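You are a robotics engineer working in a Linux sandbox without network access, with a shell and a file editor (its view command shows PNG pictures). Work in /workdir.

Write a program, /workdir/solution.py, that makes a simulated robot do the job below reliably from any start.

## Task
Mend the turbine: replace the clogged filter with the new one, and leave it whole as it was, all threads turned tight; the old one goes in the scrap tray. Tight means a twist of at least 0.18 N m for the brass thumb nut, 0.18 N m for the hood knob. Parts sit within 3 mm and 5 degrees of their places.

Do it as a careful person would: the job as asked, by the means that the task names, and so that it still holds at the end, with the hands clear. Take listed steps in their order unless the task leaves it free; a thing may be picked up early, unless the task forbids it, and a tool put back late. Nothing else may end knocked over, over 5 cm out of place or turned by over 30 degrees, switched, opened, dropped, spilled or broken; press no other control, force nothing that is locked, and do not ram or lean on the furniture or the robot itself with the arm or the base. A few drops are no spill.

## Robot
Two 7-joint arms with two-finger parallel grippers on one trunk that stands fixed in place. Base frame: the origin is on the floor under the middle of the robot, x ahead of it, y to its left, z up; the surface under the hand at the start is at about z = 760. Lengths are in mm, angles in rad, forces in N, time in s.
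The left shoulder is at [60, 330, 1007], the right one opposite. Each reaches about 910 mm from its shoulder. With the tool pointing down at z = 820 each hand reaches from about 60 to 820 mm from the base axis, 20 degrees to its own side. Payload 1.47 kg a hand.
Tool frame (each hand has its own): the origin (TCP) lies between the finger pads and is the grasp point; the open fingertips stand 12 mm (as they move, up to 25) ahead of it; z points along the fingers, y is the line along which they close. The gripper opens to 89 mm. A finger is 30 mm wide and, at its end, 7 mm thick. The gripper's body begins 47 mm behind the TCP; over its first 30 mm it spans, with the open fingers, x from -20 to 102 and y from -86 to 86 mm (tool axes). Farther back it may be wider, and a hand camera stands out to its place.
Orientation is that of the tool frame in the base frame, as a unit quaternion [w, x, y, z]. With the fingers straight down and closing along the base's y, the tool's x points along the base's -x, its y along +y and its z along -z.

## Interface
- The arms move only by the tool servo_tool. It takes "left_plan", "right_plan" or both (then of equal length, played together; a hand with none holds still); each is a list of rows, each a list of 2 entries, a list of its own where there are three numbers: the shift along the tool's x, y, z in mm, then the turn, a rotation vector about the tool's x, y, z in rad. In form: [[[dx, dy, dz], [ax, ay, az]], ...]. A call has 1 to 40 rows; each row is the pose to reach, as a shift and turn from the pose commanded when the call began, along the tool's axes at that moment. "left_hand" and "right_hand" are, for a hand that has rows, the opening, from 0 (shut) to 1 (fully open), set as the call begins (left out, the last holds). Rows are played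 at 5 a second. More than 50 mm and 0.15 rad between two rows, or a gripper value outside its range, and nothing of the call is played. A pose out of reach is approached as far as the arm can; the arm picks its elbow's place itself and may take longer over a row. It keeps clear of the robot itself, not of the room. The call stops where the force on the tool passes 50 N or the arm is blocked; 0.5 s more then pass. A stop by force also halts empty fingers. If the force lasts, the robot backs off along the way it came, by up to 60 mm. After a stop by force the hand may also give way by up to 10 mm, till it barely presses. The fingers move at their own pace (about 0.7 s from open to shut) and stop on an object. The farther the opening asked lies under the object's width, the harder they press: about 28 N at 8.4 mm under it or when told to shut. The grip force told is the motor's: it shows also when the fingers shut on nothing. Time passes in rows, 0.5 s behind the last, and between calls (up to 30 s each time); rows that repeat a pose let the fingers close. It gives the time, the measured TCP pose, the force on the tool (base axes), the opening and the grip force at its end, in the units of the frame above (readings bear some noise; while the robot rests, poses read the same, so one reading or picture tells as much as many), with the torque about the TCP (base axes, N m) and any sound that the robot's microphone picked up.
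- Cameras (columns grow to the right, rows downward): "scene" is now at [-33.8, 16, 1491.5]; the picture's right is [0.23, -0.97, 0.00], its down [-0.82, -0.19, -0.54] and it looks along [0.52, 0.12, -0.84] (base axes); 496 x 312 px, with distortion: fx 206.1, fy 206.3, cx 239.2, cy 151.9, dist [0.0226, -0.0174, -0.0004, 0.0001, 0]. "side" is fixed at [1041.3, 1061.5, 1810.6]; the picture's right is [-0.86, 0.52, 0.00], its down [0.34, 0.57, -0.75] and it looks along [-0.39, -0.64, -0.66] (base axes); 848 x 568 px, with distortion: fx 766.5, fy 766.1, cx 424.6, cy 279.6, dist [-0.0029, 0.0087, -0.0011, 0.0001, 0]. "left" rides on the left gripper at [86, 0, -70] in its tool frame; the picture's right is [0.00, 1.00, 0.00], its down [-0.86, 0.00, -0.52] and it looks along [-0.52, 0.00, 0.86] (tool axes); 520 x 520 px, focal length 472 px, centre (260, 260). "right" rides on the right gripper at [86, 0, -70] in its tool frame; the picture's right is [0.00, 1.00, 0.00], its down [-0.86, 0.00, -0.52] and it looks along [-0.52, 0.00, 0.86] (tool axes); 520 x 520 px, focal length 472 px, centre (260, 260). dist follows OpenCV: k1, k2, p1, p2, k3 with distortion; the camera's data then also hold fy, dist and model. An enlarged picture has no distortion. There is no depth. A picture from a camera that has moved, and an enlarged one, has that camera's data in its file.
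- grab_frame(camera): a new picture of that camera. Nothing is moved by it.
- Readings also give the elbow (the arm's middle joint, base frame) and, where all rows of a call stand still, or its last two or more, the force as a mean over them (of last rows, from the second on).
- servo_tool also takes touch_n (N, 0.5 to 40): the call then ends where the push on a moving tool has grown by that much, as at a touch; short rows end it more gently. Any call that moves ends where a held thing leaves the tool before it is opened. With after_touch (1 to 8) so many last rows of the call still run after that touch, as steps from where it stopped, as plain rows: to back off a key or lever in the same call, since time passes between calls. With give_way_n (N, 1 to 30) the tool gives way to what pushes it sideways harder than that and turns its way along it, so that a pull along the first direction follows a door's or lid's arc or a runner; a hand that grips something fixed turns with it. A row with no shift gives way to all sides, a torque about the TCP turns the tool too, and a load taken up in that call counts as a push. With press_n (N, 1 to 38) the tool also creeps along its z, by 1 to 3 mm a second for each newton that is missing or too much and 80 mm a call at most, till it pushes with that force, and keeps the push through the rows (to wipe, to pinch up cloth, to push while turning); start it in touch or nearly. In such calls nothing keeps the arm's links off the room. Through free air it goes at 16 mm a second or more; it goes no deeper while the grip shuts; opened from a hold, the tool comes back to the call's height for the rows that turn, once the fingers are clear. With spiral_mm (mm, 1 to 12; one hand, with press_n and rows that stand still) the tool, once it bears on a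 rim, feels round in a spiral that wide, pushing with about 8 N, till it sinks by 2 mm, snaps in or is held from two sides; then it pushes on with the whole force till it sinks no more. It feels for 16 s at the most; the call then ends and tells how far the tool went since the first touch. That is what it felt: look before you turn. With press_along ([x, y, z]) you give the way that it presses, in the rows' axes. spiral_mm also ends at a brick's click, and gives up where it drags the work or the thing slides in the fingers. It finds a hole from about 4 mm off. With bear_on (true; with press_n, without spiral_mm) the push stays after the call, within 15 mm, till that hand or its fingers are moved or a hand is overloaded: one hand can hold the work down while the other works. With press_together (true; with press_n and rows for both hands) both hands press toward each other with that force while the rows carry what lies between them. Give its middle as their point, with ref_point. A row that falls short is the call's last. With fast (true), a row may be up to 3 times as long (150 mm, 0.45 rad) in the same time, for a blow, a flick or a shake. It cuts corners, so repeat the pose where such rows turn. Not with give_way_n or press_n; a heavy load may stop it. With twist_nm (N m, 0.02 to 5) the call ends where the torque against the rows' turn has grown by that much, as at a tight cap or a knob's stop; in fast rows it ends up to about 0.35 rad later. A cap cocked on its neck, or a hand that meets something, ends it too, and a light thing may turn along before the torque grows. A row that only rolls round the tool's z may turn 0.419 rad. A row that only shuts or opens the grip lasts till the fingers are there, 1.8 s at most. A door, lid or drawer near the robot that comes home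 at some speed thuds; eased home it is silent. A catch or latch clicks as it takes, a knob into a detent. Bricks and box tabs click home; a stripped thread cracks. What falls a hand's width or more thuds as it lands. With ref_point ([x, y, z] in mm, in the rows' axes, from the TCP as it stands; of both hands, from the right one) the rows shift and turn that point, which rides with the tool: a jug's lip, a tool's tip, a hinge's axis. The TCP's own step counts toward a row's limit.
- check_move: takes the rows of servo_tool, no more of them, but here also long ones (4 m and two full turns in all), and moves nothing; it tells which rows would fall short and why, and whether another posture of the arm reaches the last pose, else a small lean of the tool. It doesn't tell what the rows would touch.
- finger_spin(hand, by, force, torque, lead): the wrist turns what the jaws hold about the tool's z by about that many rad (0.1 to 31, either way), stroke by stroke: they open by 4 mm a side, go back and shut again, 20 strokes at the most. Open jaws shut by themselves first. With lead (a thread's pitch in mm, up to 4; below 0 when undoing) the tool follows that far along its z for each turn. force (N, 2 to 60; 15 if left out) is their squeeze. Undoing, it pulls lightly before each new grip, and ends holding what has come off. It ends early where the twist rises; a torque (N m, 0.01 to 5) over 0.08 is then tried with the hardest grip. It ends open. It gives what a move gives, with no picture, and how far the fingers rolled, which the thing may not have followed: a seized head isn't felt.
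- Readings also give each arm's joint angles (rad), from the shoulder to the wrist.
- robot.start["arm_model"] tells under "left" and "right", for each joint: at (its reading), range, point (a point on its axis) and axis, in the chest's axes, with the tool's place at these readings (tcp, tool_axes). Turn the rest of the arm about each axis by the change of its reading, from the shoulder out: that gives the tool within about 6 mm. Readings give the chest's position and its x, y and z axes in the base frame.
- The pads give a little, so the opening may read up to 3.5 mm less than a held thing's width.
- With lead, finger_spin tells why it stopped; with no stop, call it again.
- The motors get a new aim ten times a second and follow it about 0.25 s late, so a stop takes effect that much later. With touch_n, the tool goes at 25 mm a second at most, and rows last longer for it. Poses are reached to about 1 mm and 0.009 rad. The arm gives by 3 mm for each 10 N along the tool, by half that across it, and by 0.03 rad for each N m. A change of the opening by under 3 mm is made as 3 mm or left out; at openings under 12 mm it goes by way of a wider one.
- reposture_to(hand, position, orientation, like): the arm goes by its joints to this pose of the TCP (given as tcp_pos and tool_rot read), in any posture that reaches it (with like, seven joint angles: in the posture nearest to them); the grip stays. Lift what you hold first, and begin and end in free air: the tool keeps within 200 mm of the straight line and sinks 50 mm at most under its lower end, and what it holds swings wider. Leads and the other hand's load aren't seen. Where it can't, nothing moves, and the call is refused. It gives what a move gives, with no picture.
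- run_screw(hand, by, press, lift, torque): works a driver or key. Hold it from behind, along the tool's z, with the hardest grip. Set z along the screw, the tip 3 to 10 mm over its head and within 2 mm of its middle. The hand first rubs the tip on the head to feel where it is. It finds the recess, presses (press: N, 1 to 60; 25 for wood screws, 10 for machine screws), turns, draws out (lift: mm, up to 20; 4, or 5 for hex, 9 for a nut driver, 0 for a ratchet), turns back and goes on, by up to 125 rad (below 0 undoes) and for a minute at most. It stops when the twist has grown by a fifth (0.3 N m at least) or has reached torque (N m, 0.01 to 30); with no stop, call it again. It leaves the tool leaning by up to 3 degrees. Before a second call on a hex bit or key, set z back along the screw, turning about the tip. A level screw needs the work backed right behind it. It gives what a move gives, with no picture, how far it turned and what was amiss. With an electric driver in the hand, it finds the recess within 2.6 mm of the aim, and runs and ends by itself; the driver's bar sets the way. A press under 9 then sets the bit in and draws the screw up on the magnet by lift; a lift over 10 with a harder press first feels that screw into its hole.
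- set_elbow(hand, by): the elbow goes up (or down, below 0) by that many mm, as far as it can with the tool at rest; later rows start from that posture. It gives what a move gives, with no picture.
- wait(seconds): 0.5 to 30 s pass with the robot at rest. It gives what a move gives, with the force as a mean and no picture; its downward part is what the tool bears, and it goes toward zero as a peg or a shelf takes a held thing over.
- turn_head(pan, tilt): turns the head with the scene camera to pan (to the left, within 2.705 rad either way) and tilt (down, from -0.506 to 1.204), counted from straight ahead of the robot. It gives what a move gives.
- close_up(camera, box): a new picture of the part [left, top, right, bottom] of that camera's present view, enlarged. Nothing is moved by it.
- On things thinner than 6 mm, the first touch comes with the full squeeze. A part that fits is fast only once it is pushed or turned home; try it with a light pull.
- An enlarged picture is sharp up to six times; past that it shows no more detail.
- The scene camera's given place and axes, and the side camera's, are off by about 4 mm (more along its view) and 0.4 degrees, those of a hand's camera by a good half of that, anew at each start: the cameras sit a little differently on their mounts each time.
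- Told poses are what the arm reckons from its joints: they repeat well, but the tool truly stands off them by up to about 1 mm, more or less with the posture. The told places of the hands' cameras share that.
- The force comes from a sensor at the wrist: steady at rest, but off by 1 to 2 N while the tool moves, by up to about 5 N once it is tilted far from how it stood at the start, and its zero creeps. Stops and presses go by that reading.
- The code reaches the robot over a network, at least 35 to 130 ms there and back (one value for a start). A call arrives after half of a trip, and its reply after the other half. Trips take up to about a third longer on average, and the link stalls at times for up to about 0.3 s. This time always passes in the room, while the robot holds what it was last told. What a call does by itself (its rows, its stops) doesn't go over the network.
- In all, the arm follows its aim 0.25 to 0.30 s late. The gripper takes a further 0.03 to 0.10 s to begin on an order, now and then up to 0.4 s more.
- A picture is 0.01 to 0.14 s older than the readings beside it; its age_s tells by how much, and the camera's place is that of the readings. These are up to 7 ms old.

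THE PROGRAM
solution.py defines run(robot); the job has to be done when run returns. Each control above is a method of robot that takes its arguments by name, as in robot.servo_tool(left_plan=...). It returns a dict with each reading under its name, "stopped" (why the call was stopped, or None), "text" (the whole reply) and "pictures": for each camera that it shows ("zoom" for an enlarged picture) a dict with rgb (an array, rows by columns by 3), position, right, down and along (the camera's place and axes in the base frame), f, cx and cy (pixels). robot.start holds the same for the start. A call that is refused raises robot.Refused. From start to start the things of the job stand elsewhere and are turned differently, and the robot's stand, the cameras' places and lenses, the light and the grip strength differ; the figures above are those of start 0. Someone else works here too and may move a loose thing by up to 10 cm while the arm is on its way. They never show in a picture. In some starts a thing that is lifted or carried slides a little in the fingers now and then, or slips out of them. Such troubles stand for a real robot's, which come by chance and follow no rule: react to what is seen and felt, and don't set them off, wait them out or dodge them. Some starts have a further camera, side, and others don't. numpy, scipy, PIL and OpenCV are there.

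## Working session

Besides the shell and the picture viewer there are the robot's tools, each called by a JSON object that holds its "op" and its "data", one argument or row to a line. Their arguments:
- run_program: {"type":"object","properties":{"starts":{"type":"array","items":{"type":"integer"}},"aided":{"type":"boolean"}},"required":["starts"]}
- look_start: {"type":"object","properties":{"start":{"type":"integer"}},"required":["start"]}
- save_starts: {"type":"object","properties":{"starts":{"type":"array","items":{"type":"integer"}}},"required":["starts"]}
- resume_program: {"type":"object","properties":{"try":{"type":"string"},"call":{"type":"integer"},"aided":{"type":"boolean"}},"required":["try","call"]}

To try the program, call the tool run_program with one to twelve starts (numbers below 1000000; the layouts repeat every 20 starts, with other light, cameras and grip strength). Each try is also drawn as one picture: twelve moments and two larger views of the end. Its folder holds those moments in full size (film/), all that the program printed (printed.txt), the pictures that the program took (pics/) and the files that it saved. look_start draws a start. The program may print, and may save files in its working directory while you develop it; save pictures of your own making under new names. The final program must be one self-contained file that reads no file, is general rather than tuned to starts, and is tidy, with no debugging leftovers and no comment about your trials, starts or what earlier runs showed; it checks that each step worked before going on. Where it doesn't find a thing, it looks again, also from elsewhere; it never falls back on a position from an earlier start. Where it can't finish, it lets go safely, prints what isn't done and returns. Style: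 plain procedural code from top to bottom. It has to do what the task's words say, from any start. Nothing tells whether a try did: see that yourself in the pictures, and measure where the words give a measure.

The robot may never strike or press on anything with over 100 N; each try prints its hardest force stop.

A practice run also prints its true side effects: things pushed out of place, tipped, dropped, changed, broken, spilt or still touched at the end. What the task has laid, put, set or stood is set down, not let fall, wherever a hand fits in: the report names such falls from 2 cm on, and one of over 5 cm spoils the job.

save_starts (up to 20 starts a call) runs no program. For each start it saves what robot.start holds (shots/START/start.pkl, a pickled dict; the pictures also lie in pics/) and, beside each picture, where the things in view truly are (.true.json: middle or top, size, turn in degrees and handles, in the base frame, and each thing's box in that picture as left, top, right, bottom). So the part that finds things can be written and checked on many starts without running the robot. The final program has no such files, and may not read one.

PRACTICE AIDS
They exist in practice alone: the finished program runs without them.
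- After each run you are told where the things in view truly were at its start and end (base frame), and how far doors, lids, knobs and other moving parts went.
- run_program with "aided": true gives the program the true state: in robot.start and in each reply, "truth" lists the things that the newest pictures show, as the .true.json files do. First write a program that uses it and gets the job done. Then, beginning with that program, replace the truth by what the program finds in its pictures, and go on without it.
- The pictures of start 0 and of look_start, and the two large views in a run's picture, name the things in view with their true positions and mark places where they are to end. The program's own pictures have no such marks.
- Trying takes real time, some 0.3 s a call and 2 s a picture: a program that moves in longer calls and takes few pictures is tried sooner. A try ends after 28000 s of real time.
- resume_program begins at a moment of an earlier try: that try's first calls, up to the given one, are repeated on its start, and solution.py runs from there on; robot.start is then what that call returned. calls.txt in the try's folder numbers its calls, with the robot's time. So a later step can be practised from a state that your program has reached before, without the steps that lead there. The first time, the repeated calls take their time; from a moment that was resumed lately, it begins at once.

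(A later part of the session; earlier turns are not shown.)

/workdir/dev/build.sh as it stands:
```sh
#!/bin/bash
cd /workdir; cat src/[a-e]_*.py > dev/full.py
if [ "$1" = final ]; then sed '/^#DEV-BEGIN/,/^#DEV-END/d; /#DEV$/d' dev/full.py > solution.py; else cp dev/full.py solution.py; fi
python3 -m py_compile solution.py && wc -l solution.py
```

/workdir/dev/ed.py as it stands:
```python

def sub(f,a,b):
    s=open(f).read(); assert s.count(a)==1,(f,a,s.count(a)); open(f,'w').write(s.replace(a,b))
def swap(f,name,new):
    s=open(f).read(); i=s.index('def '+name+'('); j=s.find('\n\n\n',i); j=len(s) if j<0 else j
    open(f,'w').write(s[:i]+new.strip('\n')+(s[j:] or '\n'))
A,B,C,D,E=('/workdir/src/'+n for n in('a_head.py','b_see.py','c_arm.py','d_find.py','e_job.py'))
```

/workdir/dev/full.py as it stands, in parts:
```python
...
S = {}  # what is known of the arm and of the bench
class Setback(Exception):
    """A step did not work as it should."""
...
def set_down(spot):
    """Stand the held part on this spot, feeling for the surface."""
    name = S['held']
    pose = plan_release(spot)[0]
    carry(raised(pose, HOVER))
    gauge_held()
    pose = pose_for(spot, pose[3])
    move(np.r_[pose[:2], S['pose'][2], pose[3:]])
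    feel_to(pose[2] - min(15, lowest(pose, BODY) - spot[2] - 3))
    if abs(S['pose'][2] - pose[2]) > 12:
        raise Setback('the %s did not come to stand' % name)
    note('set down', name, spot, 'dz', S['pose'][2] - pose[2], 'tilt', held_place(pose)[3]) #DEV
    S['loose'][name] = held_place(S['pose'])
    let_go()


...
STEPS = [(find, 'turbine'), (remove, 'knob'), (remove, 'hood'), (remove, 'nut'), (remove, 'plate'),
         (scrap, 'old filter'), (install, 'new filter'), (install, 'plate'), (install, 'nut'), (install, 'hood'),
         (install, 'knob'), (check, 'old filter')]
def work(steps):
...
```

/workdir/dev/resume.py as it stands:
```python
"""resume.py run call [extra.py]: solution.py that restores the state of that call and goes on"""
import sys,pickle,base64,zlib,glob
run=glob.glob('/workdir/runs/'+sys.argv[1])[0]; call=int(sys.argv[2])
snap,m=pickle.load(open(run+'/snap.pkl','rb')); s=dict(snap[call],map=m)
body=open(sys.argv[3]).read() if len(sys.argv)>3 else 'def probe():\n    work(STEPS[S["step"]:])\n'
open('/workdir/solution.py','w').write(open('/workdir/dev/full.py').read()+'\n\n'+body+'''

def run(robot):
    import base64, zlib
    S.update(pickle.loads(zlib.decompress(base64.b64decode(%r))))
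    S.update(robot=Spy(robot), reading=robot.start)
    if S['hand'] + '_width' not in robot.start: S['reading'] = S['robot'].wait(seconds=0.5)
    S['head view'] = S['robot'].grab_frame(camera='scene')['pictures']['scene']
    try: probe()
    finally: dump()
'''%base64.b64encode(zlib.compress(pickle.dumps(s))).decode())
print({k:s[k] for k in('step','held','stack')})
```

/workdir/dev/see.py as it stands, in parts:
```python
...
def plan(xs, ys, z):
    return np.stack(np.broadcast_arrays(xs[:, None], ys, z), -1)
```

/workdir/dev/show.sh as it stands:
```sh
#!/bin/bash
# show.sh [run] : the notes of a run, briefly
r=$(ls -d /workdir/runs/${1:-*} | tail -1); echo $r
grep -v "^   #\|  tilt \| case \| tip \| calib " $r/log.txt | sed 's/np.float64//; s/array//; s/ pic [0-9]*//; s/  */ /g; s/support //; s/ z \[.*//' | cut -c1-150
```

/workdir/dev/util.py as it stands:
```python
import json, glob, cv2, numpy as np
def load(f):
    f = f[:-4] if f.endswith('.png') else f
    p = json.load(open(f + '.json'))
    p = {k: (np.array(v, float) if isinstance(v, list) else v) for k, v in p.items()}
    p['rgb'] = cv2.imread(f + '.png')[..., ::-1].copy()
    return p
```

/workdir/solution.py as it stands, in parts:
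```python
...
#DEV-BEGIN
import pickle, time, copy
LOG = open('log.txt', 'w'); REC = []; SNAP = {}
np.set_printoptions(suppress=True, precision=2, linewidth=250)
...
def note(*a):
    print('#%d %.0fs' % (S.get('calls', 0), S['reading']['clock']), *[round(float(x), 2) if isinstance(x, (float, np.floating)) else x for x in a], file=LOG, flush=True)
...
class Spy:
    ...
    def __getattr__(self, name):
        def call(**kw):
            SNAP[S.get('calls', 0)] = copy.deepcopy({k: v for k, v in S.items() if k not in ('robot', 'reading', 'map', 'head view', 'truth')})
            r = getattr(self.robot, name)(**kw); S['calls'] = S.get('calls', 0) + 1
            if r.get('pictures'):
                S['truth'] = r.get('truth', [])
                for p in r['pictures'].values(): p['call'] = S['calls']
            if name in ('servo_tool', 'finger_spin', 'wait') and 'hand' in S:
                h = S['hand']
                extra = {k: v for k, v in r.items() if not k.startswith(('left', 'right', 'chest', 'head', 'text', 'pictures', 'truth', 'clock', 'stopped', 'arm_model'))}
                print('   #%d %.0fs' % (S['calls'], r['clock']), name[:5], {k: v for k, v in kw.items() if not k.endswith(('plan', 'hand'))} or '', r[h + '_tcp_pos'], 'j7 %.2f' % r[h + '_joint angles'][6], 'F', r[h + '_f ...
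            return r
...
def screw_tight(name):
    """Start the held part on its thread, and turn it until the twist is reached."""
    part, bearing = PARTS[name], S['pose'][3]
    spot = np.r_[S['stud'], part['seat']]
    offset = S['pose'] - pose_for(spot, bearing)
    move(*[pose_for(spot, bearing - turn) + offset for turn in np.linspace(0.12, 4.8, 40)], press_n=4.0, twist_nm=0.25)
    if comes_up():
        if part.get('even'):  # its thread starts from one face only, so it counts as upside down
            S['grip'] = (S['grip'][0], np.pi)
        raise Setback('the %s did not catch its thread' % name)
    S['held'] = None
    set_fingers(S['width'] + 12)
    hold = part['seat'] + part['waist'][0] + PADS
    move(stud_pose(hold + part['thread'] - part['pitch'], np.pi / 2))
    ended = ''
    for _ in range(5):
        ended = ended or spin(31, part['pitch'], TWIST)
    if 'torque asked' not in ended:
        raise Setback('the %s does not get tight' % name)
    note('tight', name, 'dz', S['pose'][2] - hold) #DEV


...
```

```bash
cd /workdir; dev/show.sh | grep -v "held\|check\|far " | head -90
```

```text
/workdir/runs/034_start43
#144 609s near knob [ 496.51 -409.29 768.5 0. 0. ] 0.65 TRUE [495.0, -409.0, 768.0] tilt 0
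#145 611s topple room 25.94
#154 635s TOPPLED knob
#159 645s near knob [ 545.7 -672.09 774.6 1.57 2.51] 0.7 TRUE [544.0, -672.0, 774.0] tilt 89
#159 645s grip pose knob [ 545.7 -672.09 793.6 0.94 -0. 0. ] (([ 0., 0., 19.]), -0.55) room 66.89
#164 658s ENDWISE knob
#167 668s set down knob [ 496.11 -409.36 760. ] dz 6.4 tilt 0.0
#174 680s near knob [ 497.2 -411.14 774.6 1.57 -0.41] 0.67 TRUE [496.0, -411.0, 774.0] tilt 90
#174 680s grip pose knob [ 490.63 -408.29 792.75 -0.41 -0.12 -0.28] (([ 1.48, -0. , 19.46]), (1.8707963267948966)) room 24.82
#182 696s set down knob [ 496.11 -409.36 760. ] dz -1.0 tilt 0.67
#189 707s near knob [ 494.95 -408.33 768.5 0. 0. ] 0.65 TRUE [494.0, -408.0, 768.0] tilt 0
#189 707s grip pose knob [ 494.95 -408.33 787. -0.98 0. 0. ] (([ 0. , 0. , 18.5]), (0.0)) room 30.13
#198 722s set down knob [ 496.11 -409.36 760. ] dz 0.24 tilt 0.0
#200 724s RECOVERED knob
#205 732s near new filter [449.22 -63.31 782.5 0. 0. ] 0.7 TRUE [448.0, -63.0, 782.0] tilt 0
#206 734s topple room 30.34
#215 764s TOPPLED new filter
#220 779s near new filter [ 542.36 -667.3 787.85 1.57 -0.61] 0.53 TRUE [541.0, -666.0, 788.0] tilt 90
#220 779s grip pose new filter [ 542.36 -667.3 806.85 -2.18 0. -0. ] (([ 0., 0., 19.]), -0.55) room 78.6
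#225 794s ENDWISE new filter
#228 803s set down new filter [ 460.11 -217.36 760. ] dz 5.6 tilt 0.0
#235 818s near new filter [ 462.38 -215.77 787.85 1.57 -0.15] 0.55 TRUE [461.0, -216.0, 788.0] tilt 90
#235 818s grip pose new filter [ 465.19 -216.19 806.64 -0.15 0.02 0.15] (([ 0., -0., 19.]), (1.4207963267948966)) room 15.99
#243 835s SETBACK the new filter did not come to stand
#246 839s SETBACK the new filter did not come to stand
#249 843s SETBACK the new filter did not come to stand
#257 854s near new filter [ 458.61 -216.42 782.5 0. 0. ] 0.7 
#257 854s grip pose new filter [ 458.61 -216.42 818.5 0.28 -0. 0. ] (([ 0., 0., 36.]), (0.0)) room 33.02
#266 870s set down new filter [ 460.11 -217.36 760. ] dz -0.43 tilt 0.0
#268 873s RECOVERED new filter
#278 886s near new filter [ 461.28 -218.13 782.5 0. 0. ] 0.71 TRUE [460.0, -218.0, 782.0] tilt 180
#278 886s grip pose new filter [ 461.28 -218.13 818.5 0.27 -0. 0. ] (([ 0., 0., 36.]), (0.0)) room 33.76
#284 899s SETBACK the new filter slipped from the fingers
#293 909s top new filter [576.38 -79.89 838.81] 0.69 TRUE [575.0, -80.0, 861.0] tilt 180
#304 942s touch new filter True dz 0.02 [-0.34 -0.11]
#313 952s top new filter [576.09 -80.64 838.91] 0.7 TRUE [575.0, -80.0, 861.0] tilt 180
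#318 962s near plate [ 604.96 -565.52 767. 0. 0. ] 0.68 TRUE [604.0, -565.0, 767.0] tilt 0
#318 962s grip pose plate [ 604.96 -565.52 789. -0.61 0. 0. ] (([ 0., 0., 22.]), (0.0)) room 27.98
#329 990s touch plate True dz 17.41 [ 0.07 -0.26]
#332 998s touch plate True dz -0.79 [-0.73 -1.16]
#341 1008s top plate [575.6 -81.19 882.81] 0.58 TRUE [575.0, -81.0, 891.0] tilt 0
#346 1016s near nut [ 520.72 -505.17 766.4 3.14 3.14] 0.73 TRUE [519.0, -505.0, 766.0] tilt 0
#346 1016s grip pose nut [ 526.84 -513.98 790.6 -0.96 0.49 0.34] (([ 4.81, 0. , 26.03]), (2.5415926535897935)) room 26.1
#354 1034s set down nut [ 520.11 -505.36 760. ] dz -1.0 tilt 1.34
#361 1045s near nut [ 521.18 -502.55 773.6 1.57 -0.03] 0.72 TRUE [520.0, -502.0, 773.0] tilt 90
#361 1045s grip pose nut [ 521.18 -502.55 792.6 -1.6 0. -0. ] (([ 0., 0., 19.]), -0.55) room 21.8
#366 1054s ENDWISE nut
#369 1059s set down nut [ 520.11 -505.36 760. ] dz 7.4 tilt 0.0
#376 1070s near nut [ 522.22 -506.36 773.6 1.57 3.75] 0.64 TRUE [521.0, -506.0, 773.0] tilt 90
#376 1070s grip pose nut [ 508.71 -515.79 786.95 0.61 0.6 -0.86] (([-3.38, 0. , 20.94]), (-0.5207963267948965)) room 56.4
#384 1088s set down nut [ 520.11 -505.36 760. ] dz 6.72 tilt 0.0
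#391 1098s near nut [ 523.82 -504.35 766.4 0. 0. ] 0.77 TRUE [522.0, -504.0, 766.0] tilt 0
#391 1098s grip pose nut [ 523.82 -504.35 786.5 -1.96 0. -0. ] (([ 0. , 0. , 20.1]), (0.0)) room 28.71
#402 1124s touch nut True dz -0.48 [ 0.43 -0.1 ]
#410 1301s tight nut dz 1.9
#419 1313s top nut [576.92 -79.96 899.81] 0.65 TRUE [575.0, -80.0, 904.0] tilt 0
#424 1322s near hood [ 616.68 -434.04 809.5 0. 0. ] 0.59 TRUE [615.0, -434.0, 809.0] tilt 0
#424 1322s grip pose hood [ 616.68 -434.04 870. -0.78 0. 0. ] (([ 0. , 0. , 60.5]), (0.0)) room 25.5
#435 1355s touch hood True dz 0.08 [0.38 0.11]
#444 1364s top hood [576.44 -80.19 834.44] 0.54 TRUE [575.0, -80.0, 884.0] tilt 0
#449 1373s near knob [ 495.9 -409.34 768.5 0. 0. ] 0.68 TRUE [495.0, -409.0, 768.0] tilt 0
#449 1373s grip pose knob [ 495.9 -409.34 787. -0.18 0. 0. ] (([ 0. , 0. , 18.5]), (0.0)) room 46.64
#459 1392s touch knob True dz -0.29 [-0.07 -0.31]
#466 1541s tight knob dz 1.4
#475 1552s top knob [576.1 -80.44 933.94] 0.69 TRUE [575.0, -80.0, 942.0] tilt 0
#477 1556s scrapped old filter [ 589.84 -271.94 786.5 0. 0. ] 0.76 TRUE [590.0, -269.0, 786.0] tilt 0
```

```bash
cd /workdir; awk '/^#235/,/^#257/' runs/034_start43/log.txt | grep -v "  tilt" | cut -c1-150; python3 dev/rec.py 420 4 '034*:205,257,278,235'
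```

```text
#235 818s near new filter pic 235 [ 462.38 -215.77  787.85    1.57   -0.15] support 0.55 TRUE [461.0, -216.0, 788.0] tilt 90 z [750.0, 826.0]
#235 818s grip pose new filter [ 465.19 -216.19  806.64   -0.15    0.02    0.15] (array([ 0., -0., 19.]), np.float64(1.4207963267948966)) room 15.99
   #236 820s servo  [462.4, -215.6, 866.5] j7 0.87 F [-0.8, -0.7, -0.1] Tz 0.02 w 70.1  
   #237 821s servo  [465.2, -215.8, 866.6] j7 0.81 F [-0.5, -0.4, 0.2] Tz 0.01 w 70.1  
   #238 826s servo {'touch_n': 4.0} [465.7, -215.8, 806.6] j7 0.87 F [-0.5, -0.4, -0.2] Tz 0.01 w 70.1  
   #239 828s servo  [465.7, -215.9, 806.6] j7 0.87 F [-0.6, -0.4, 0.0] Tz 0.01 w 55.7  
   #240 828s servo  [465.6, -216.0, 824.8] j7 0.85 F [-0.9, -0.4, -0.4] Tz 0.01 w 55.7  
   #241 832s servo  [442.3, -214.1, 812.7] j7 3.06 F [-0.3, 0.6, -2.2] Tz -0.08 w 55.7  
   #242 833s servo  [442.4, -214.0, 812.9] j7 3.06 F [-0.4, 0.6, -2.2] Tz -0.09 w 55.7  
   #243 835s servo {'touch_n': 3.0} [443.0, -213.0, 807.5] j7 3.06 F [-0.1, 0.6, -2.4] Tz -0.09 w 55.7  
#243 835s SETBACK the new filter did not come to stand
   #244 836s servo  [442.2, -214.1, 813.3] j7 3.06 F [-0.1, 1.0, -2.1] Tz -0.15 w 55.7  
   #245 837s servo  [442.2, -214.1, 813.3] j7 3.06 F [-0.2, 1.0, -2.1] Tz -0.14 w 55.7  
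   #246 839s servo {'touch_n': 3.0} [442.1, -212.9, 807.3] j7 3.06 F [-0.3, 0.8, -2.3] Tz -0.11 w 55.7  
#246 839s SETBACK the new filter did not come to stand
   #247 840s servo  [442.1, -213.9, 813.4] j7 3.06 F [-0.2, 1.0, -2.7] Tz -0.15 w 55.7  
   #248 841s servo  [442.1, -213.9, 813.3] j7 3.06 F [-0.2, 1.0, -2.6] Tz -0.15 w 55.7  
   #249 843s servo {'touch_n': 3.0} [442.6, -213.8, 807.1] j7 3.06 F [-0.1, 0.6, -2.3] Tz -0.09 w 55.7  
#249 843s SETBACK the new filter did not come to stand
   #250 844s servo {'touch_n': 3.0} [443.5, -212.3, 803.7] j7 3.07 F [-0.3, 0.7, -1.9] Tz -0.1 w 55.7  
   #251 845s servo  [443.5, -212.4, 803.7] j7 3.07 F [-0.2, 0.8, -1.7] Tz -0.12 w 70.1  
   #252 847s servo {'touch_n': 8.0} [442.9, -213.4, 828.0] j7 3.00 F [-0.3, 0.7, -2.0] Tz -0.11 w 70.1  
   #253 848s servo  [443.1, -212.5, 828.2] j7 3.00 F [-0.1, 0.8, -2.2] Tz -0.12 w 88.8  
   #254 852s servo  [514.6, -200.8, 1000.1] j7 0.03 F [-0.8, -0.6, -0.2] Tz 0.01 w 88.8  
#255 852s far new filter pic 255 [ 458.44 -215.98  782.5     0.      0.  ] support 0.74 
   #256 854s servo  [457.9, -216.3, 866.6] j7 0.16 F [-0.8, -0.5, -0.2] Tz 0.01 w 88.8  
```

View /workdir/v1.png

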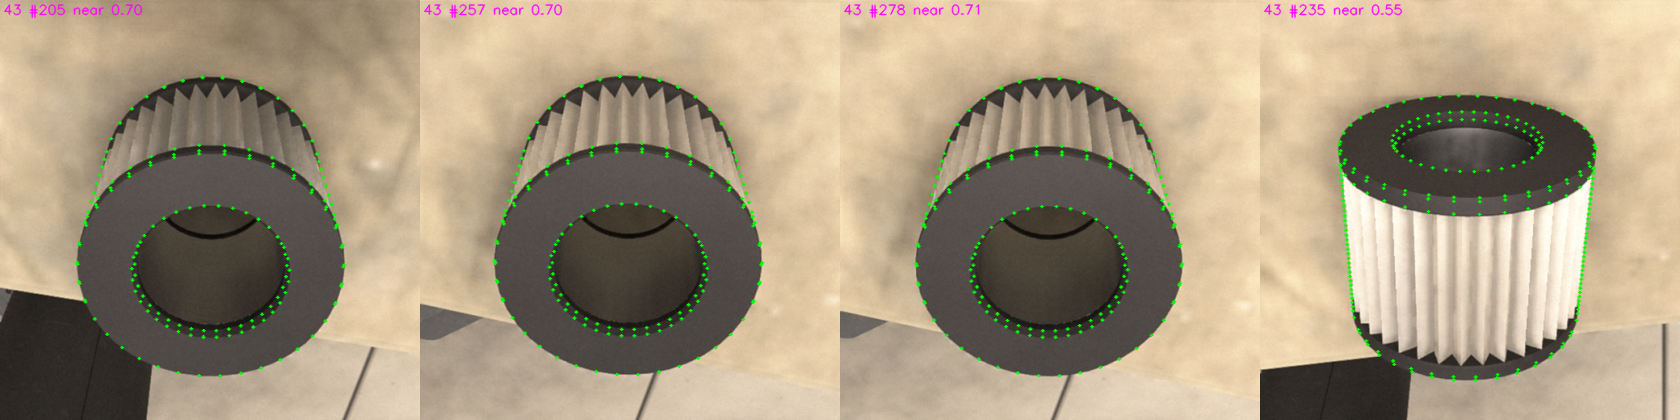

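```bash
cd /workdir; python3 - <<'E'
import sys; sys.path.insert(0,'dev')
from ed import *
sub(E,'''        raise Setback('the %s did not come to stand' % name)
''','''        S['map'][np.linalg.norm(S['map'][:, :2] - spot[:2], axis=1) < 60, 2] = 0
        raise Setback('the %s did not come to stand' % name)
''')
E
dev/build.sh; cat > /tmp/q.py <<'E'
def probe():
    S['loose']['nut'][3] = np.pi
    work(STEPS[6:])
E
python3 dev/resume.py 025_start43 138 /tmp/q.py
```

```text
1260 solution.py
{'step': 5, 'held': None, 'stack': []}
```

{"op": "resume_program", "data": {
  "try": "025_start43",
  "call": 138,
  "aided": true
}}

```text
start 43: the program ran to its end; ended at 1314 s after 224 calls; force stops 0; side effects: none; picture: runs/035_start43/film.png
truly, at the start (base frame, mm): new filter middle [448.0, -63.0, 782.0], turned 114.0 degrees; filter hood middle [575.0, -80.0, 884.0], turned -90.0 degrees; hood knob middle [575.0, -80.0, 942.0], turned -90.0 degrees; scrap tray top [590.0, -270.0, 764.0], turned -90.0 degrees
truly, at the end (base frame, mm): new filter middle [575.0, -80.0, 861.0], turned 127.0 degrees; filter hood middle [575.0, -80.0, 884.0], turned -87.0 degrees; hood knob middle [575.0, -80.0, 942.0], turned -77.0 degrees; clogged filter middle [590.0, -269.0, 786.0], turned -66.0 degrees; scrap tray top [590.0, -270.0, 764.0], turned -90.0 degrees
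Setback: the nut did not catch its thread
Done.
```

```bash
cd /workdir; dev/show.sh | grep  "nut\|SETB" | grep -v "check\|far " | head -90
```

```text
#201 712s near nut [ 520.87 -505.08 766.4 3.14 3.14] 0.74 TRUE [519.0, -505.0, 766.0] tilt 0
#201 712s grip pose nut [ 527. -513.89 790.6 -0.96 0.49 0.34] (([ 4.81, 0. , 26.03]), (2.5415926535897935)) room 25.93
#209 730s set down nut [ 520.11 -505.36 760. ] dz -1.0 tilt 1.34
#216 740s near nut [ 521.56 -503.71 773.6 1.57 -0.02] 0.64 TRUE [520.0, -503.0, 773.0] tilt 90
#216 740s grip pose nut [ 524.4 -503.77 792.39 -0.02 0. 0.15] (([-0., -0., 19.]), (1.4207963267948966)) room 15.41
#224 756s set down nut [ 520.11 -505.36 760. ] dz 2.26 tilt 0.27
#231 768s near nut [ 524.59 -505.02 766.4 0. 0. ] 0.77 TRUE [523.0, -505.0, 766.0] tilt 180
#231 768s grip pose nut [ 524.59 -505.02 786.5 -1.96 0. -0. ] (([ 0. , 0. , 20.1]), (0.0)) room 28.86
#240 786s held nut [-1. -0.38 -0.35 -0.01] 0.81 TRUE [576.0, -81.0, 964.0] tilt 180
#242 794s touch nut True dz -8.84 [-0.11 0.68]
#244 806s SETBACK the nut did not catch its thread
#249 821s set down nut [ 520.11 -505.36 760. ] dz -1.0 tilt 1.94
#261 841s near nut [ 516.81 -508.98 773.6 1.57 6.2 ] 0.66 TRUE [515.0, -509.0, 773.0] tilt 90
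#261 841s grip pose nut [ 522.41 -509.44 791.75 -0.08 0.02 0.3 ] (([ 0., -0., 19.]), (1.2707963267948965)) room 15.66
#269 858s set down nut [ 520.11 -505.36 760. ] dz 4.3 tilt 0.14
#276 868s near nut [ 521.65 -507.2 766.4 0. 0. ] 0.72 TRUE [520.0, -507.0, 766.0] tilt 0
#276 868s grip pose nut [ 521.65 -507.2 786.5 -0.17 0. 0. ] (([ 0. , 0. , 20.1]), (0.0)) room 24.24
#284 884s held nut [-2.51 -0.03 -0.56 -0.01] 0.8 TRUE [577.0, -80.0, 963.0] tilt 0
#286 891s touch nut True dz -0.13 [-0.34 0.4 ]
#294 1059s tight nut dz -1.4
#303 1072s top nut [576.93 -79.83 899.25] 0.63 TRUE [575.0, -80.0, 904.0] tilt 0
```

```bash
cd /workdir; python3 - <<'E'
import sys; sys.path.insert(0,'dev')
from ed import *
sub(E,'''        if part.get('even'):  # its thread starts from one face only, so it counts as upside down
''','''        if part.get('even') and offset[2] < part['thread'] / 2:  # it slid past the thread, so it is upside down
''')
sub(A,'''            r = getattr(self.robot, name)(**kw); S['calls'] = S.get('calls', 0) + 1
''','''            if INJECT and 'rng' not in DEV:
                DEV['rng'] = np.random.default_rng(int(self.start['pictures']['scene']['rgb'].sum()))
                DEV['steps'] = set(DEV['rng'].choice(np.arange(1, 11), INJECT, replace=False).tolist())
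            if INJECT and name == 'servo_tool' and S['held'] and S.get('step') in DEV['steps'] and len(kw) == 1 and len(kw[S['hand'] + '_plan']) > 7 and sys._getframe(2).f_code.co_name == 'follow':
                DEV['steps'].discard(S['step']); key = S['hand'] + '_plan'; plan = kw[key]; k = int(DEV['rng'].integers(0, len(plan) - 2))
                self.robot.servo_tool(**{key: plan[:k + 1]})
                back = Rotation.from_rotvec(plan[k][1]).inv()
                rest = [[back.apply(np.subtract(p[0], plan[k][0]) * 0.5).tolist(), [0, 0, 0]] for p in plan[k + 1:k + 3]]
                self.robot.servo_tool(**{key: rest, S['hand'] + '_hand': min((S['width'] + 12) / 89, 1.0)})
                r = dict(self.robot.servo_tool(**{key: [[[0, 0, 0], [0, 0, 0]]]}), stopped='the thing left the tool'); S['calls'] += 3
                note('INJECTED', S['held'], 'row', k, 'of', len(plan), r[S['hand'] + '_tcp_pos'])
                return r
            r = getattr(self.robot, name)(**kw); S['calls'] = S.get('calls', 0) + 1
''')
sub(A,"import pickle, time, copy\n","import pickle, time, copy, sys\nINJECT = 0; DEV = {}\n")
E
dev/build.sh; sed -i 's/^INJECT = 0/INJECT = 2/' solution.py; python3 -c "
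import pickle; d=pickle.load(open('shots/1/start.pkl','rb')); print(d['pictures'].keys())"
```

```text
1273 solution.py
dict_keys(['scene', 'right', 'left', 'side'])
```

{"op": "run_program", "data": {
  "starts": [60,61,63,64,65,67,68,70,71,73,75,78],
  "aided": true
}}

```text
start 60: the program ran to its end; ended at 1286 s after 325 calls; force stops 0; side effects: none; picture: runs/036_start60/film.png
truly, at the start (base frame, mm): new filter middle [409.0, 217.0, 782.0], turned 162.0 degrees; filter hood middle [425.0, 70.0, 884.0], turned -90.0 degrees; hood knob middle [425.0, 70.0, 942.0], turned -90.0 degrees; scrap tray top [440.0, -120.0, 764.0], turned -90.0 degrees; scrap tray middle [440.0, -120.0, 772.0], turned -90.0 degrees; spray turbine middle [425.0, 77.0, 851.0], turned -90.0 degrees; rack pole middle [598.0, 92.0, 874.0], turned 161.0 degrees; rack pole middle [584.0, 268.0, 874.0], turned -152.0 degrees; spray turbine leaflet middle [419.0, 480.0, 893.0], turned -90.0 degrees
truly, at the end (base frame, mm): new filter middle [426.0, 69.0, 861.0], turned -58.0 degrees; filter hood middle [426.0, 70.0, 884.0], turned -87.0 degrees; hood knob middle [425.0, 69.0, 942.0], turned -51.0 degrees; clogged filter middle [441.0, -118.0, 786.0], turned -86.0 degrees; scrap tray top [440.0, -120.0, 764.0], turned -90.0 degrees; spray turbine leaflet middle [419.0, 480.0, 893.0], turned -90.0 degrees
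Setback: the hood slipped from the fingers
Setback: the plate slipped from the fingers
Done.

start 61: the program ran to its end; ended at 1304 s after 351 calls; force stops 0; side effects: none; picture: runs/036_start61/film.png
truly, at the start (base frame, mm): new filter middle [409.0, 151.0, 782.0], turned -35.0 degrees; filter hood middle [525.0, 70.0, 884.0], turned -90.0 degrees; hood knob middle [525.0, 70.0, 942.0], turned -90.0 degrees; scrap tray top [540.0, -120.0, 764.0], turned -90.0 degrees; spray turbine leaflet middle [478.0, 423.0, 893.0], turned -93.0 degrees
truly, at the end (base frame, mm): new filter middle [525.0, 70.0, 861.0], turned 66.0 degrees; filter hood middle [525.0, 71.0, 884.0], turned -94.0 degrees; hood knob middle [525.0, 70.0, 942.0], turned -56.0 degrees; clogged filter middle [541.0, -118.0, 786.0], turned 47.0 degrees; scrap tray top [540.0, -120.0, 764.0], turned -90.0 degrees; spray turbine leaflet middle [478.0, 423.0, 893.0], turned -93.0 degrees
Setback: the plate slipped from the fingers
Setback: the old filter slipped from the fingers
Setback: the nut slipped from the fingers
Done.

start 63: the program ran to its end; ended at 1566 s after 579 calls; force stops 0; side effects: st knob on the floor; picture: runs/036_start63/film.png
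truly, at the start (base frame, mm): new filter middle [448.0, -63.0, 782.0], turned 114.0 degrees; filter hood middle [575.0, -80.0, 884.0], turned -90.0 degrees; hood knob middle [575.0, -80.0, 942.0], turned -90.0 degrees; scrap tray top [590.0, -270.0, 764.0], turned -90.0 degrees; spray turbine middle [575.0, -73.0, 851.0], turned -90.0 degrees; spray turbine leaflet middle [557.0, 321.0, 893.0], turned -82.0 degrees
truly, at the end (base frame, mm): new filter middle [575.0, -80.0, 861.0], turned 114.0 degrees; filter hood middle [575.0, -79.0, 884.0], turned -102.0 degrees; hood knob middle [700.0, 309.0, 14.0], turned 10.0 degrees; clogged filter middle [589.0, -269.0, 786.0], turned -64.0 degrees; scrap tray top [590.0, -270.0, 764.0], turned -90.0 degrees
Setback: the plate slipped from the fingers
Setback: the fingers did not close on the new filter
Setback: the hood slipped from the fingers
Setback: the hood slipped from the fingers
Setback: the knob slipped from the fingers
Setback: there is no room for the fingers round the knob
Setback: there is no room for the fingers round the knob
Setback: there is no room for the fingers round the knob
Setback: the knob was not found
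Setback: the knob was not found
Not done: install the knob, check the old filter

start 64: the program ran to its end; ended at 744 s after 202 calls; force stops 0; side effects: none; picture: runs/036_start64/film.png
truly, at the start (base frame, mm): new filter middle [452.0, 84.0, 782.0], turned -172.0 degrees; filter hood middle [575.0, 70.0, 884.0], turned -90.0 degrees; hood knob middle [575.0, 70.0, 942.0], turned -90.0 degrees; scrap tray top [590.0, -120.0, 764.0], turned -90.0 degrees; spray turbine middle [575.0, 77.0, 851.0], turned -90.0 degrees
truly, at the end (base frame, mm): new filter middle [452.0, 84.0, 782.0], turned -172.0 degrees; filter plate middle [472.0, -296.0, 767.0], turned 84.0 degrees; filter hood middle [462.0, -152.0, 809.0], turned -111.0 degrees; brass thumb nut middle [437.0, 5.0, 766.0], turned -51.0 degrees; hood knob middle [461.0, -55.0, 768.0], turned 103.0 degrees; clogged filter middle [575.0, 70.0, 861.0], turned -90.0 degrees; scrap tray top [590.0, -120.0, 764.0], turned -90.0 degrees
Setback: the plate slipped from the fingers
Setback: row 1 steps farther than a row can; nothing moved
Setback: the fingers met something beside the plate
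Setback: the fingers met something beside the plate
Setback: the fingers met something beside the plate
Setback: the fingers met something beside the plate
Not done: remove the plate, scrap the old filter, install the new filter, install the plate, install the nut, install the hood, install the knob, check the old filter

start 65: the program ran to its end; ended at 1228 s after 319 calls; force stops 0; side effects: none; picture: runs/036_start65/film.png
truly, at the start (base frame, mm): new filter middle [355.0, 54.0, 782.0], turned 122.0 degrees; filter hood middle [475.0, -30.0, 884.0], turned -90.0 degrees; hood knob middle [475.0, -30.0, 942.0], turned -90.0 degrees; scrap tray top [490.0, -220.0, 764.0], turned -90.0 degrees; rack pole middle [634.0, 168.0, 874.0], turned -152.0 degrees; spray turbine middle [475.0, -23.0, 851.0], turned -90.0 degrees; spray turbine leaflet middle [463.0, 348.0, 893.0], turned -82.0 degrees; rack pole middle [648.0, -8.0, 874.0], turned 161.0 degrees; scrap tray middle [490.0, -220.0, 772.0], turned -90.0 degrees
truly, at the end (base frame, mm): new filter middle [474.0, -29.0, 861.0], turned 152.0 degrees; filter hood middle [475.0, -29.0, 884.0], turned -90.0 degrees; hood knob middle [475.0, -30.0, 942.0], turned -60.0 degrees; clogged filter middle [491.0, -219.0, 786.0], turned -65.0 degrees; scrap tray top [490.0, -220.0, 764.0], turned -90.0 degrees; spray turbine leaflet middle [463.0, 348.0, 893.0], turned -82.0 degrees
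Setback: the nut slipped from the fingers
Setback: the plate slipped from the fingers
Done.

start 67: the program ran to its end; ended at 1383 s after 399 calls; force stops 0; side effects: none; picture: runs/036_start67/film.png
truly, at the start (base frame, mm): new filter middle [371.0, -70.0, 782.0], turned 116.0 degrees; filter hood middle [525.0, -80.0, 884.0], turned -90.0 degrees; hood knob middle [525.0, -80.0, 942.0], turned -90.0 degrees; scrap tray top [540.0, -270.0, 764.0], turned -90.0 degrees
truly, at the end (base frame, mm): new filter middle [525.0, -80.0, 861.0], turned -38.0 degrees; filter hood middle [525.0, -80.0, 884.0], turned -86.0 degrees; hood knob middle [525.0, -80.0, 942.0], turned -64.0 degrees; clogged filter middle [540.0, -292.0, 786.0], turned -159.0 degrees; scrap tray top [539.0, -291.0, 764.0], turned -75.0 degrees
Setback: the knob slipped from the fingers
Setback: the nut slipped from the fingers
Setback: the plate slipped from the fingers
Setback: the nut did not catch its thread
Done.

start 68: the program ran to its end; ended at 1268 s after 340 calls; force stops 0; side effects: none; picture: runs/036_start68/film.png
truly, at the start (base frame, mm): new filter middle [399.0, 109.0, 782.0], turned -42.0 degrees; filter hood middle [525.0, 20.0, 884.0], turned -90.0 degrees; hood knob middle [525.0, 20.0, 942.0], turned -90.0 degrees; scrap tray top [540.0, -170.0, 764.0], turned -90.0 degrees; spray turbine middle [525.0, 27.0, 851.0], turned -90.0 degrees
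truly, at the end (base frame, mm): new filter middle [525.0, 20.0, 861.0], turned -23.0 degrees; filter hood middle [525.0, 20.0, 884.0], turned -93.0 degrees; hood knob middle [525.0, 20.0, 942.0], turned 13.0 degrees; clogged filter middle [541.0, -169.0, 786.0], turned 22.0 degrees; scrap tray top [540.0, -170.0, 764.0], turned -90.0 degrees
Setback: the knob slipped from the fingers
Setback: the old filter slipped from the fingers
Done.

start 70: the program ran to its end; ended at 1226 s after 317 calls; force stops 0; side effects: none; picture: runs/036_start70/film.png
truly, at the start (base frame, mm): new filter middle [365.0, 70.0, 782.0], turned -93.0 degrees; filter hood middle [475.0, 120.0, 884.0], turned -90.0 degrees; hood knob middle [475.0, 120.0, 942.0], turned -90.0 degrees; scrap tray top [490.0, -70.0, 764.0], turned -90.0 degrees; spray turbine middle [475.0, 127.0, 851.0], turned -90.0 degrees; rack pole middle [648.0, 142.0, 874.0], turned 161.0 degrees; rack pole middle [634.0, 318.0, 874.0], turned -152.0 degrees
truly, at the end (base frame, mm): new filter middle [475.0, 120.0, 861.0], turned -41.0 degrees; filter hood middle [476.0, 120.0, 884.0], turned -93.0 degrees; hood knob middle [475.0, 120.0, 942.0], turned -49.0 degrees; clogged filter middle [492.0, -70.0, 786.0], turned -87.0 degrees; scrap tray top [490.0, -70.0, 764.0], turned -90.0 degrees; spray turbine leaflet middle [444.0, 508.0, 893.0], turned -88.0 degrees
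Setback: the nut slipped from the fingers
Setback: the plate slipped from the fingers
Done.

start 71: the program ran to its end; ended at 1258 s after 337 calls; force stops 0; side effects: none; picture: runs/036_start71/film.png
truly, at the start (base frame, mm): new filter middle [462.0, -10.0, 782.0], turned 111.0 degrees; filter hood middle [575.0, -30.0, 884.0], turned -90.0 degrees; hood knob middle [575.0, -30.0, 942.0], turned -90.0 degrees; scrap tray top [590.0, -220.0, 764.0], turned -90.0 degrees
truly, at the end (base frame, mm): new filter middle [575.0, -30.0, 861.0], turned -30.0 degrees; filter hood middle [576.0, -30.0, 884.0], turned -89.0 degrees; hood knob middle [575.0, -30.0, 942.0], turned -65.0 degrees; clogged filter middle [589.0, -219.0, 786.0], turned -66.0 degrees; scrap tray top [590.0, -220.0, 764.0], turned -90.0 degrees
Setback: the plate slipped from the fingers
Setback: the fingers did not close on the plate
Setback: the nut slipped from the fingers
Done.

start 73: the program ran to its end; ended at 1293 s after 320 calls; force stops 0; side effects: none; picture: runs/036_start73/film.png
truly, at the start (base frame, mm): new filter middle [453.0, 220.0, 782.0], turned 178.0 degrees; filter hood middle [475.0, 70.0, 884.0], turned -90.0 degrees; hood knob middle [475.0, 70.0, 942.0], turned -90.0 degrees; scrap tray top [490.0, -120.0, 764.0], turned -90.0 degrees; spray turbine middle [475.0, 77.0, 851.0], turned -90.0 degrees; rack pole middle [634.0, 268.0, 874.0], turned -152.0 degrees; spray turbine leaflet middle [476.0, 480.0, 893.0], turned -94.0 degrees
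truly, at the end (base frame, mm): new filter middle [475.0, 70.0, 861.0], turned -56.0 degrees; filter hood middle [475.0, 70.0, 884.0], turned -104.0 degrees; hood knob middle [475.0, 70.0, 942.0], turned -51.0 degrees; clogged filter middle [493.0, -119.0, 786.0], turned -85.0 degrees; scrap tray top [490.0, -120.0, 764.0], turned -90.0 degrees; spray turbine leaflet middle [476.0, 480.0, 893.0], turned -94.0 degrees
Setback: the hood slipped from the fingers
Setback: the plate slipped from the fingers
Done.

start 75: the program ran to its end; ended at 1300 s after 354 calls; force stops 0; side effects: none; picture: runs/036_start75/film.png
truly, at the start (base frame, mm): new filter middle [504.0, 37.0, 782.0], turned 19.0 degrees; filter hood middle [625.0, -80.0, 884.0], turned -90.0 degrees; hood knob middle [625.0, -80.0, 942.0], turned -90.0 degrees; scrap tray top [640.0, -270.0, 764.0], turned -90.0 degrees
truly, at the end (base frame, mm): new filter middle [625.0, -80.0, 861.0], turned 7.0 degrees; filter hood middle [625.0, -80.0, 884.0], turned -104.0 degrees; hood knob middle [625.0, -80.0, 942.0], turned -73.0 degrees; clogged filter middle [641.0, -269.0, 786.0], turned -62.0 degrees; scrap tray top [640.0, -270.0, 764.0], turned -90.0 degrees
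Setback: the hood slipped from the fingers
Setback: the new filter slipped from the fingers
Done.

start 78: the program ran to its end; ended at 1335 s after 347 calls; force stops 0; side effects: none; picture: runs/036_start78/film.png
truly, at the start (base frame, mm): new filter middle [447.0, 224.0, 782.0], turned -1.0 degrees; filter hood middle [575.0, 120.0, 884.0], turned -90.0 degrees; hood knob middle [575.0, 120.0, 942.0], turned -90.0 degrees; scrap tray top [590.0, -70.0, 764.0], turned -90.0 degrees
truly, at the end (base frame, mm): new filter middle [575.0, 120.0, 861.0], turned -8.0 degrees; filter hood middle [576.0, 120.0, 884.0], turned 68.0 degrees; hood knob middle [575.0, 120.0, 942.0], turned -127.0 degrees; clogged filter middle [592.0, -70.0, 786.0], turned -105.0 degrees; scrap tray top [591.0, -71.0, 764.0], turned -90.0 degrees
Setback: the hood slipped from the fingers
Setback: the old filter slipped from the fingers
Done.
```

```bash
cd /workdir; dev/show.sh 036_start64 | awk '/plate/{f=1} f' | grep -v "top \|held" | head -34; echo; grep -A12 "^#.*INJECTED" runs/036_start64/log.txt | grep -v tilt | head -0; awk '/SETBACK the plate slipped/{f=1} f' runs/036_start64/log.txt | grep "^   #" | cut -c1-130 | head -42
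```

```text
#114 554s INJECTED plate row 19 of 22 [460.7, -103.9, 817.3]
#114 562s SETBACK the plate slipped from the fingers
#119 571s far plate [ 461.16 -104.8 767. 0. 0. ] 0.58 TRUE [462.0, -105.0, 767.0] tilt 0
#121 577s near plate [ 461.65 -105.19 767. 0. 0. ] 0.77 TRUE [462.0, -105.0, 767.0] tilt 0
#121 577s grip pose plate [ 461.63 -102.35 790.96 1.57 -0.15 -0. ] (([ 0.77, 0. , 24.12]), (-0.14999999999999997)) room 19.97
#127 595s SETBACK row 1 steps farther than a row can; nothing moved
#131 606s set down plate [ 472.56 -295.34 760. ] dz -0.22 tilt 0.0
#136 615s far plate [ 453.87 -245.3 767. 3.14 0. ] 0.14 TRUE [472.0, -296.0, 767.0] tilt 0
#139 618s far plate [ 568.84 -197.24 767. 3.14 0. ] 0.15 TRUE [472.0, -296.0, 767.0] tilt 0
#142 624s far plate [ 471.71 -297.09 767. 0. 0. ] 0.52 TRUE [472.0, -296.0, 767.0] tilt 0
#144 626s near plate [ 471.75 -296.04 767. 0. 0. ] 0.7 TRUE [472.0, -296.0, 767.0] tilt 0
#144 626s grip pose plate [ 470.19 -293.66 790.96 -0.99 -0.13 -0.08] (([-0.77, 0. , 24.12]), (0.14999999999999994)) room 11.78
#147 637s SETBACK the fingers met something beside the plate
#152 643s far plate [ 568.63 -197.42 767. 3.14 0. ] 0.15 TRUE [472.0, -296.0, 767.0] tilt 0
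#155 646s far plate [ 568.63 -197.18 767. 3.14 0. ] 0.14 TRUE [472.0, -296.0, 767.0] tilt 0
#158 652s far plate [ 471.26 -296.53 767. 0. 0. ] 0.52 TRUE [472.0, -296.0, 767.0] tilt 0
#160 654s near plate [ 471.78 -296.14 767. 0. 0. ] 0.69 TRUE [472.0, -296.0, 767.0] tilt 0
#160 654s grip pose plate [ 470.22 -293.77 790.96 -0.99 -0.13 -0.08] (([-0.77, -0. , 24.12]), (0.15)) room 11.68
#164 668s SETBACK the fingers met something beside the plate
#169 675s far plate [ 413.06 -302.08 767. 3.14 0. ] 0.14 TRUE [472.0, -296.0, 767.0] tilt 0
#172 678s far plate [ 417.03 -189.35 767. 0. 0. ] 0.12 TRUE [472.0, -296.0, 767.0] tilt 0
#175 683s far plate [ 471.54 -296.88 767. 0. 0. ] 0.52 TRUE [472.0, -296.0, 767.0] tilt 0
#177 686s near plate [ 471.8 -295.96 767. 0. 0. ] 0.69 TRUE [472.0, -296.0, 767.0] tilt 0
#177 686s grip pose plate [ 470.24 -293.59 790.96 -0.99 -0.13 -0.08] (([-0.77, 0. , 24.12]), (0.15)) room 11.82
#181 702s SETBACK the fingers met something beside the plate
#186 708s far plate [ 568.68 -197.35 767. 3.14 0. ] 0.14 TRUE [472.0, -296.0, 767.0] tilt 0
#189 711s far plate [ 568.92 -197.35 767. 3.14 0. ] 0.16 TRUE [472.0, -296.0, 767.0] tilt 0
#192 717s far plate [ 471.3 -296.71 767. 0. 0. ] 0.52 TRUE [472.0, -296.0, 767.0] tilt 0
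#194 720s near plate [ 471.74 -295.96 767. 0. 0. ] 0.7 TRUE [472.0, -296.0, 767.0] tilt 0
#194 720s grip pose plate [ 470.18 -293.59 790.96 -0.99 -0.13 -0.08] (([-0.77, 0. , 24.12]), (0.15)) room 11.85
#198 734s SETBACK the fingers met something beside the plate

   #115 563s servo  [460.7, -103.9, 817.3] j7 2.39 F [-0.1, 0.0, -0.4] Tz 0.0 w 49.6  
   #116 565s servo {'touch_n': 8.0} [460.6, -103.5, 841.6] j7 2.39 F [-0.1, 0.3, -0.4] Tz -0.01 w 49.6  
   #117 566s servo  [460.3, -103.7, 841.7] j7 2.39 F [-0.1, 0.1, -0.8] Tz 0.0 w 88.3  
   #118 571s servo  [498.2, -143.2, 1000.0] j7 0.10 F [-0.1, 0.0, -0.7] Tz -0.01 w 88.3  
   #120 577s servo  [461.2, -105.1, 851.8] j7 2.38 F [-0.2, -0.1, -0.5] Tz 0.0 w 88.3  
   #122 578s servo  [460.5, -105.1, 852.3] j7 2.39 F [-0.4, 0.0, -0.5] Tz 0.01 w 37.5  
   #123 580s servo  [461.7, -102.0, 851.6] j7 2.27 F [-0.4, 0.2, -0.6] Tz 0.0 w 37.5  
   #124 585s servo {'touch_n': 4.0} [460.7, -102.8, 790.6] j7 2.24 F [-0.3, 0.1, -0.3] Tz 0.0 w 37.5  
   #125 586s servo  [461.7, -102.3, 790.7] j7 2.24 F [-0.7, -0.1, 0.0] Tz 0.01 w 23.2  
   #126 587s servo  [461.4, -102.0, 808.8] j7 2.25 F [-0.4, 0.0, -0.8] Tz 0.01 w 23.2  
   #127 595s servo  [541.5, -252.5, 820.3] j7 -0.57 F [-0.1, 0.4, -0.6] Tz -0.02 w 22.9  
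   #128 598s servo  [533.4, -260.4, 819.0] j7 -0.80 F [0.0, -0.2, -0.6] Tz -0.01 w 22.9  
   #130 602s servo  [469.3, -293.9, 820.2] j7 -2.31 F [-0.3, -0.3, -0.9] Tz 0.01 w 22.9  
   #131 606s servo {'touch_n': 3.0} [469.1, -294.2, 796.7] j7 -2.29 F [-0.4, -0.2, 0.0] Tz -0.01 w 22.9 stopped in row 14 (left ha
   #132 607s servo  [469.1, -294.2, 796.6] j7 -2.29 F [-0.5, -0.3, -0.6] Tz 0.0 w 36.9  
   #133 608s servo {'touch_n': 8.0} [468.4, -294.3, 821.7] j7 -2.31 F [-0.2, -0.3, -0.8] Tz -0.01 w 36.9  
   #134 610s servo  [468.6, -294.1, 821.7] j7 -2.31 F [-0.2, -0.3, -0.7] Tz 0.0 w 88.3  
   #135 615s servo  [421.6, -217.8, 999.5] j7 0.05 F [-0.4, -0.1, -0.6] Tz 0.0 w 88.3  
   #137 616s servo  [421.6, -217.8, 999.6] j7 0.05 F [-0.3, 0.0, -0.7] Tz 0.0 w 88.3  
   #138 618s servo  [421.6, -218.6, 1000.2] j7 0.05 F [-0.3, 0.2, -0.7] Tz 0.0 w 88.3  
   #140 619s servo  [421.6, -218.6, 1000.3] j7 0.05 F [-0.1, 0.2, -0.6] Tz 0.01 w 88.3  
   #141 624s servo  [463.3, -201.2, 1000.1] j7 2.00 F [-0.1, -0.2, -0.5] Tz 0.0 w 88.3  
   #143 626s servo  [465.2, -236.6, 951.0] j7 1.25 F [-0.3, -0.3, -0.9] Tz 0.0 w 88.3  
   #145 628s servo  [465.2, -236.4, 950.8] j7 1.26 F [-0.4, 0.2, -0.8] Tz 0.0 w 37.2  
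   #146 630s servo  [465.8, -252.7, 950.5] j7 0.86 F [-0.4, 0.0, -0.6] Tz 0.01 w 37.2  
   #147 637s servo {'touch_n': 4.0} [466.3, -253.1, 861.9] j7 0.85 F [-0.5, 0.3, 0.0] Tz 0.0 w 37.2 stopped in row 33 (left hand):
   #148 638s servo  [466.3, -253.2, 861.8] j7 0.85 F [-0.7, -0.3, -0.4] Tz 0.01 w 51.1  
   #149 640s servo {'touch_n': 8.0} [466.3, -253.1, 887.0] j7 0.85 F [-0.2, 0.1, -0.6] Tz 0.0 w 51.1  
   #150 641s servo  [466.3, -253.1, 887.0] j7 0.85 F [-0.1, 0.1, -0.6] Tz 0.0 w 88.7  
   #151 643s servo  [420.8, -219.3, 999.8] j7 0.04 F [-0.1, -0.1, -0.8] Tz 0.0 w 88.7  
   #153 645s servo  [420.9, -219.3, 999.7] j7 0.04 F [-0.2, -0.1, -0.6] Tz 0.0 w 88.7  
   #154 646s servo  [420.9, -219.3, 999.8] j7 0.04 F [-0.2, 0.1, -0.7] Tz 0.0 w 88.7  
   #156 647s servo  [420.9, -219.3, 999.8] j7 0.04 F [-0.1, 0.1, -0.7] Tz 0.01 w 88.7  
   #157 652s servo  [462.6, -202.1, 1000.4] j7 1.99 F [-0.2, -0.4, -0.9] Tz 0.0 w 88.7  
   #159 654s servo  [464.9, -236.3, 952.2] j7 1.24 F [-0.1, -0.1, -0.9] Tz 0.0 w 88.7  
   #161 656s servo  [464.9, -236.2, 952.0] j7 1.25 F [0.0, -0.1, -0.7] Tz -0.01 w 36.9  
   #162 658s servo  [465.1, -252.6, 951.1] j7 0.85 F [-0.1, 0.1, -0.8] Tz 0.0 w 36.9  
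   #163 667s servo {'touch_n': 4.0} [465.8, -253.5, 832.5] j7 0.86 F [-0.3, -0.1, -0.7] Tz 0.0 w 36.9  
   #164 668s servo {'touch_n': 4.0} [465.8, -253.9, 827.5] j7 0.86 F [-0.4, -0.4, 0.0] Tz 0.02 w 36.9 stopped in row 5 (left hand)
   #165 669s servo  [465.8, -253.7, 827.5] j7 0.86 F [-0.2, -0.2, -0.3] Tz 0.0 w 50.8  
   #166 671s servo {'touch_n': 8.0} [465.8, -253.2, 853.3] j7 0.86 F [-0.2, 0.0, -0.8] Tz -0.01 w 50.8  
   #167 672s servo  [465.8, -253.5, 852.8] j7 0.86 F [-0.3, 0.1, -0.7] Tz -0.01 w 88.7  
```

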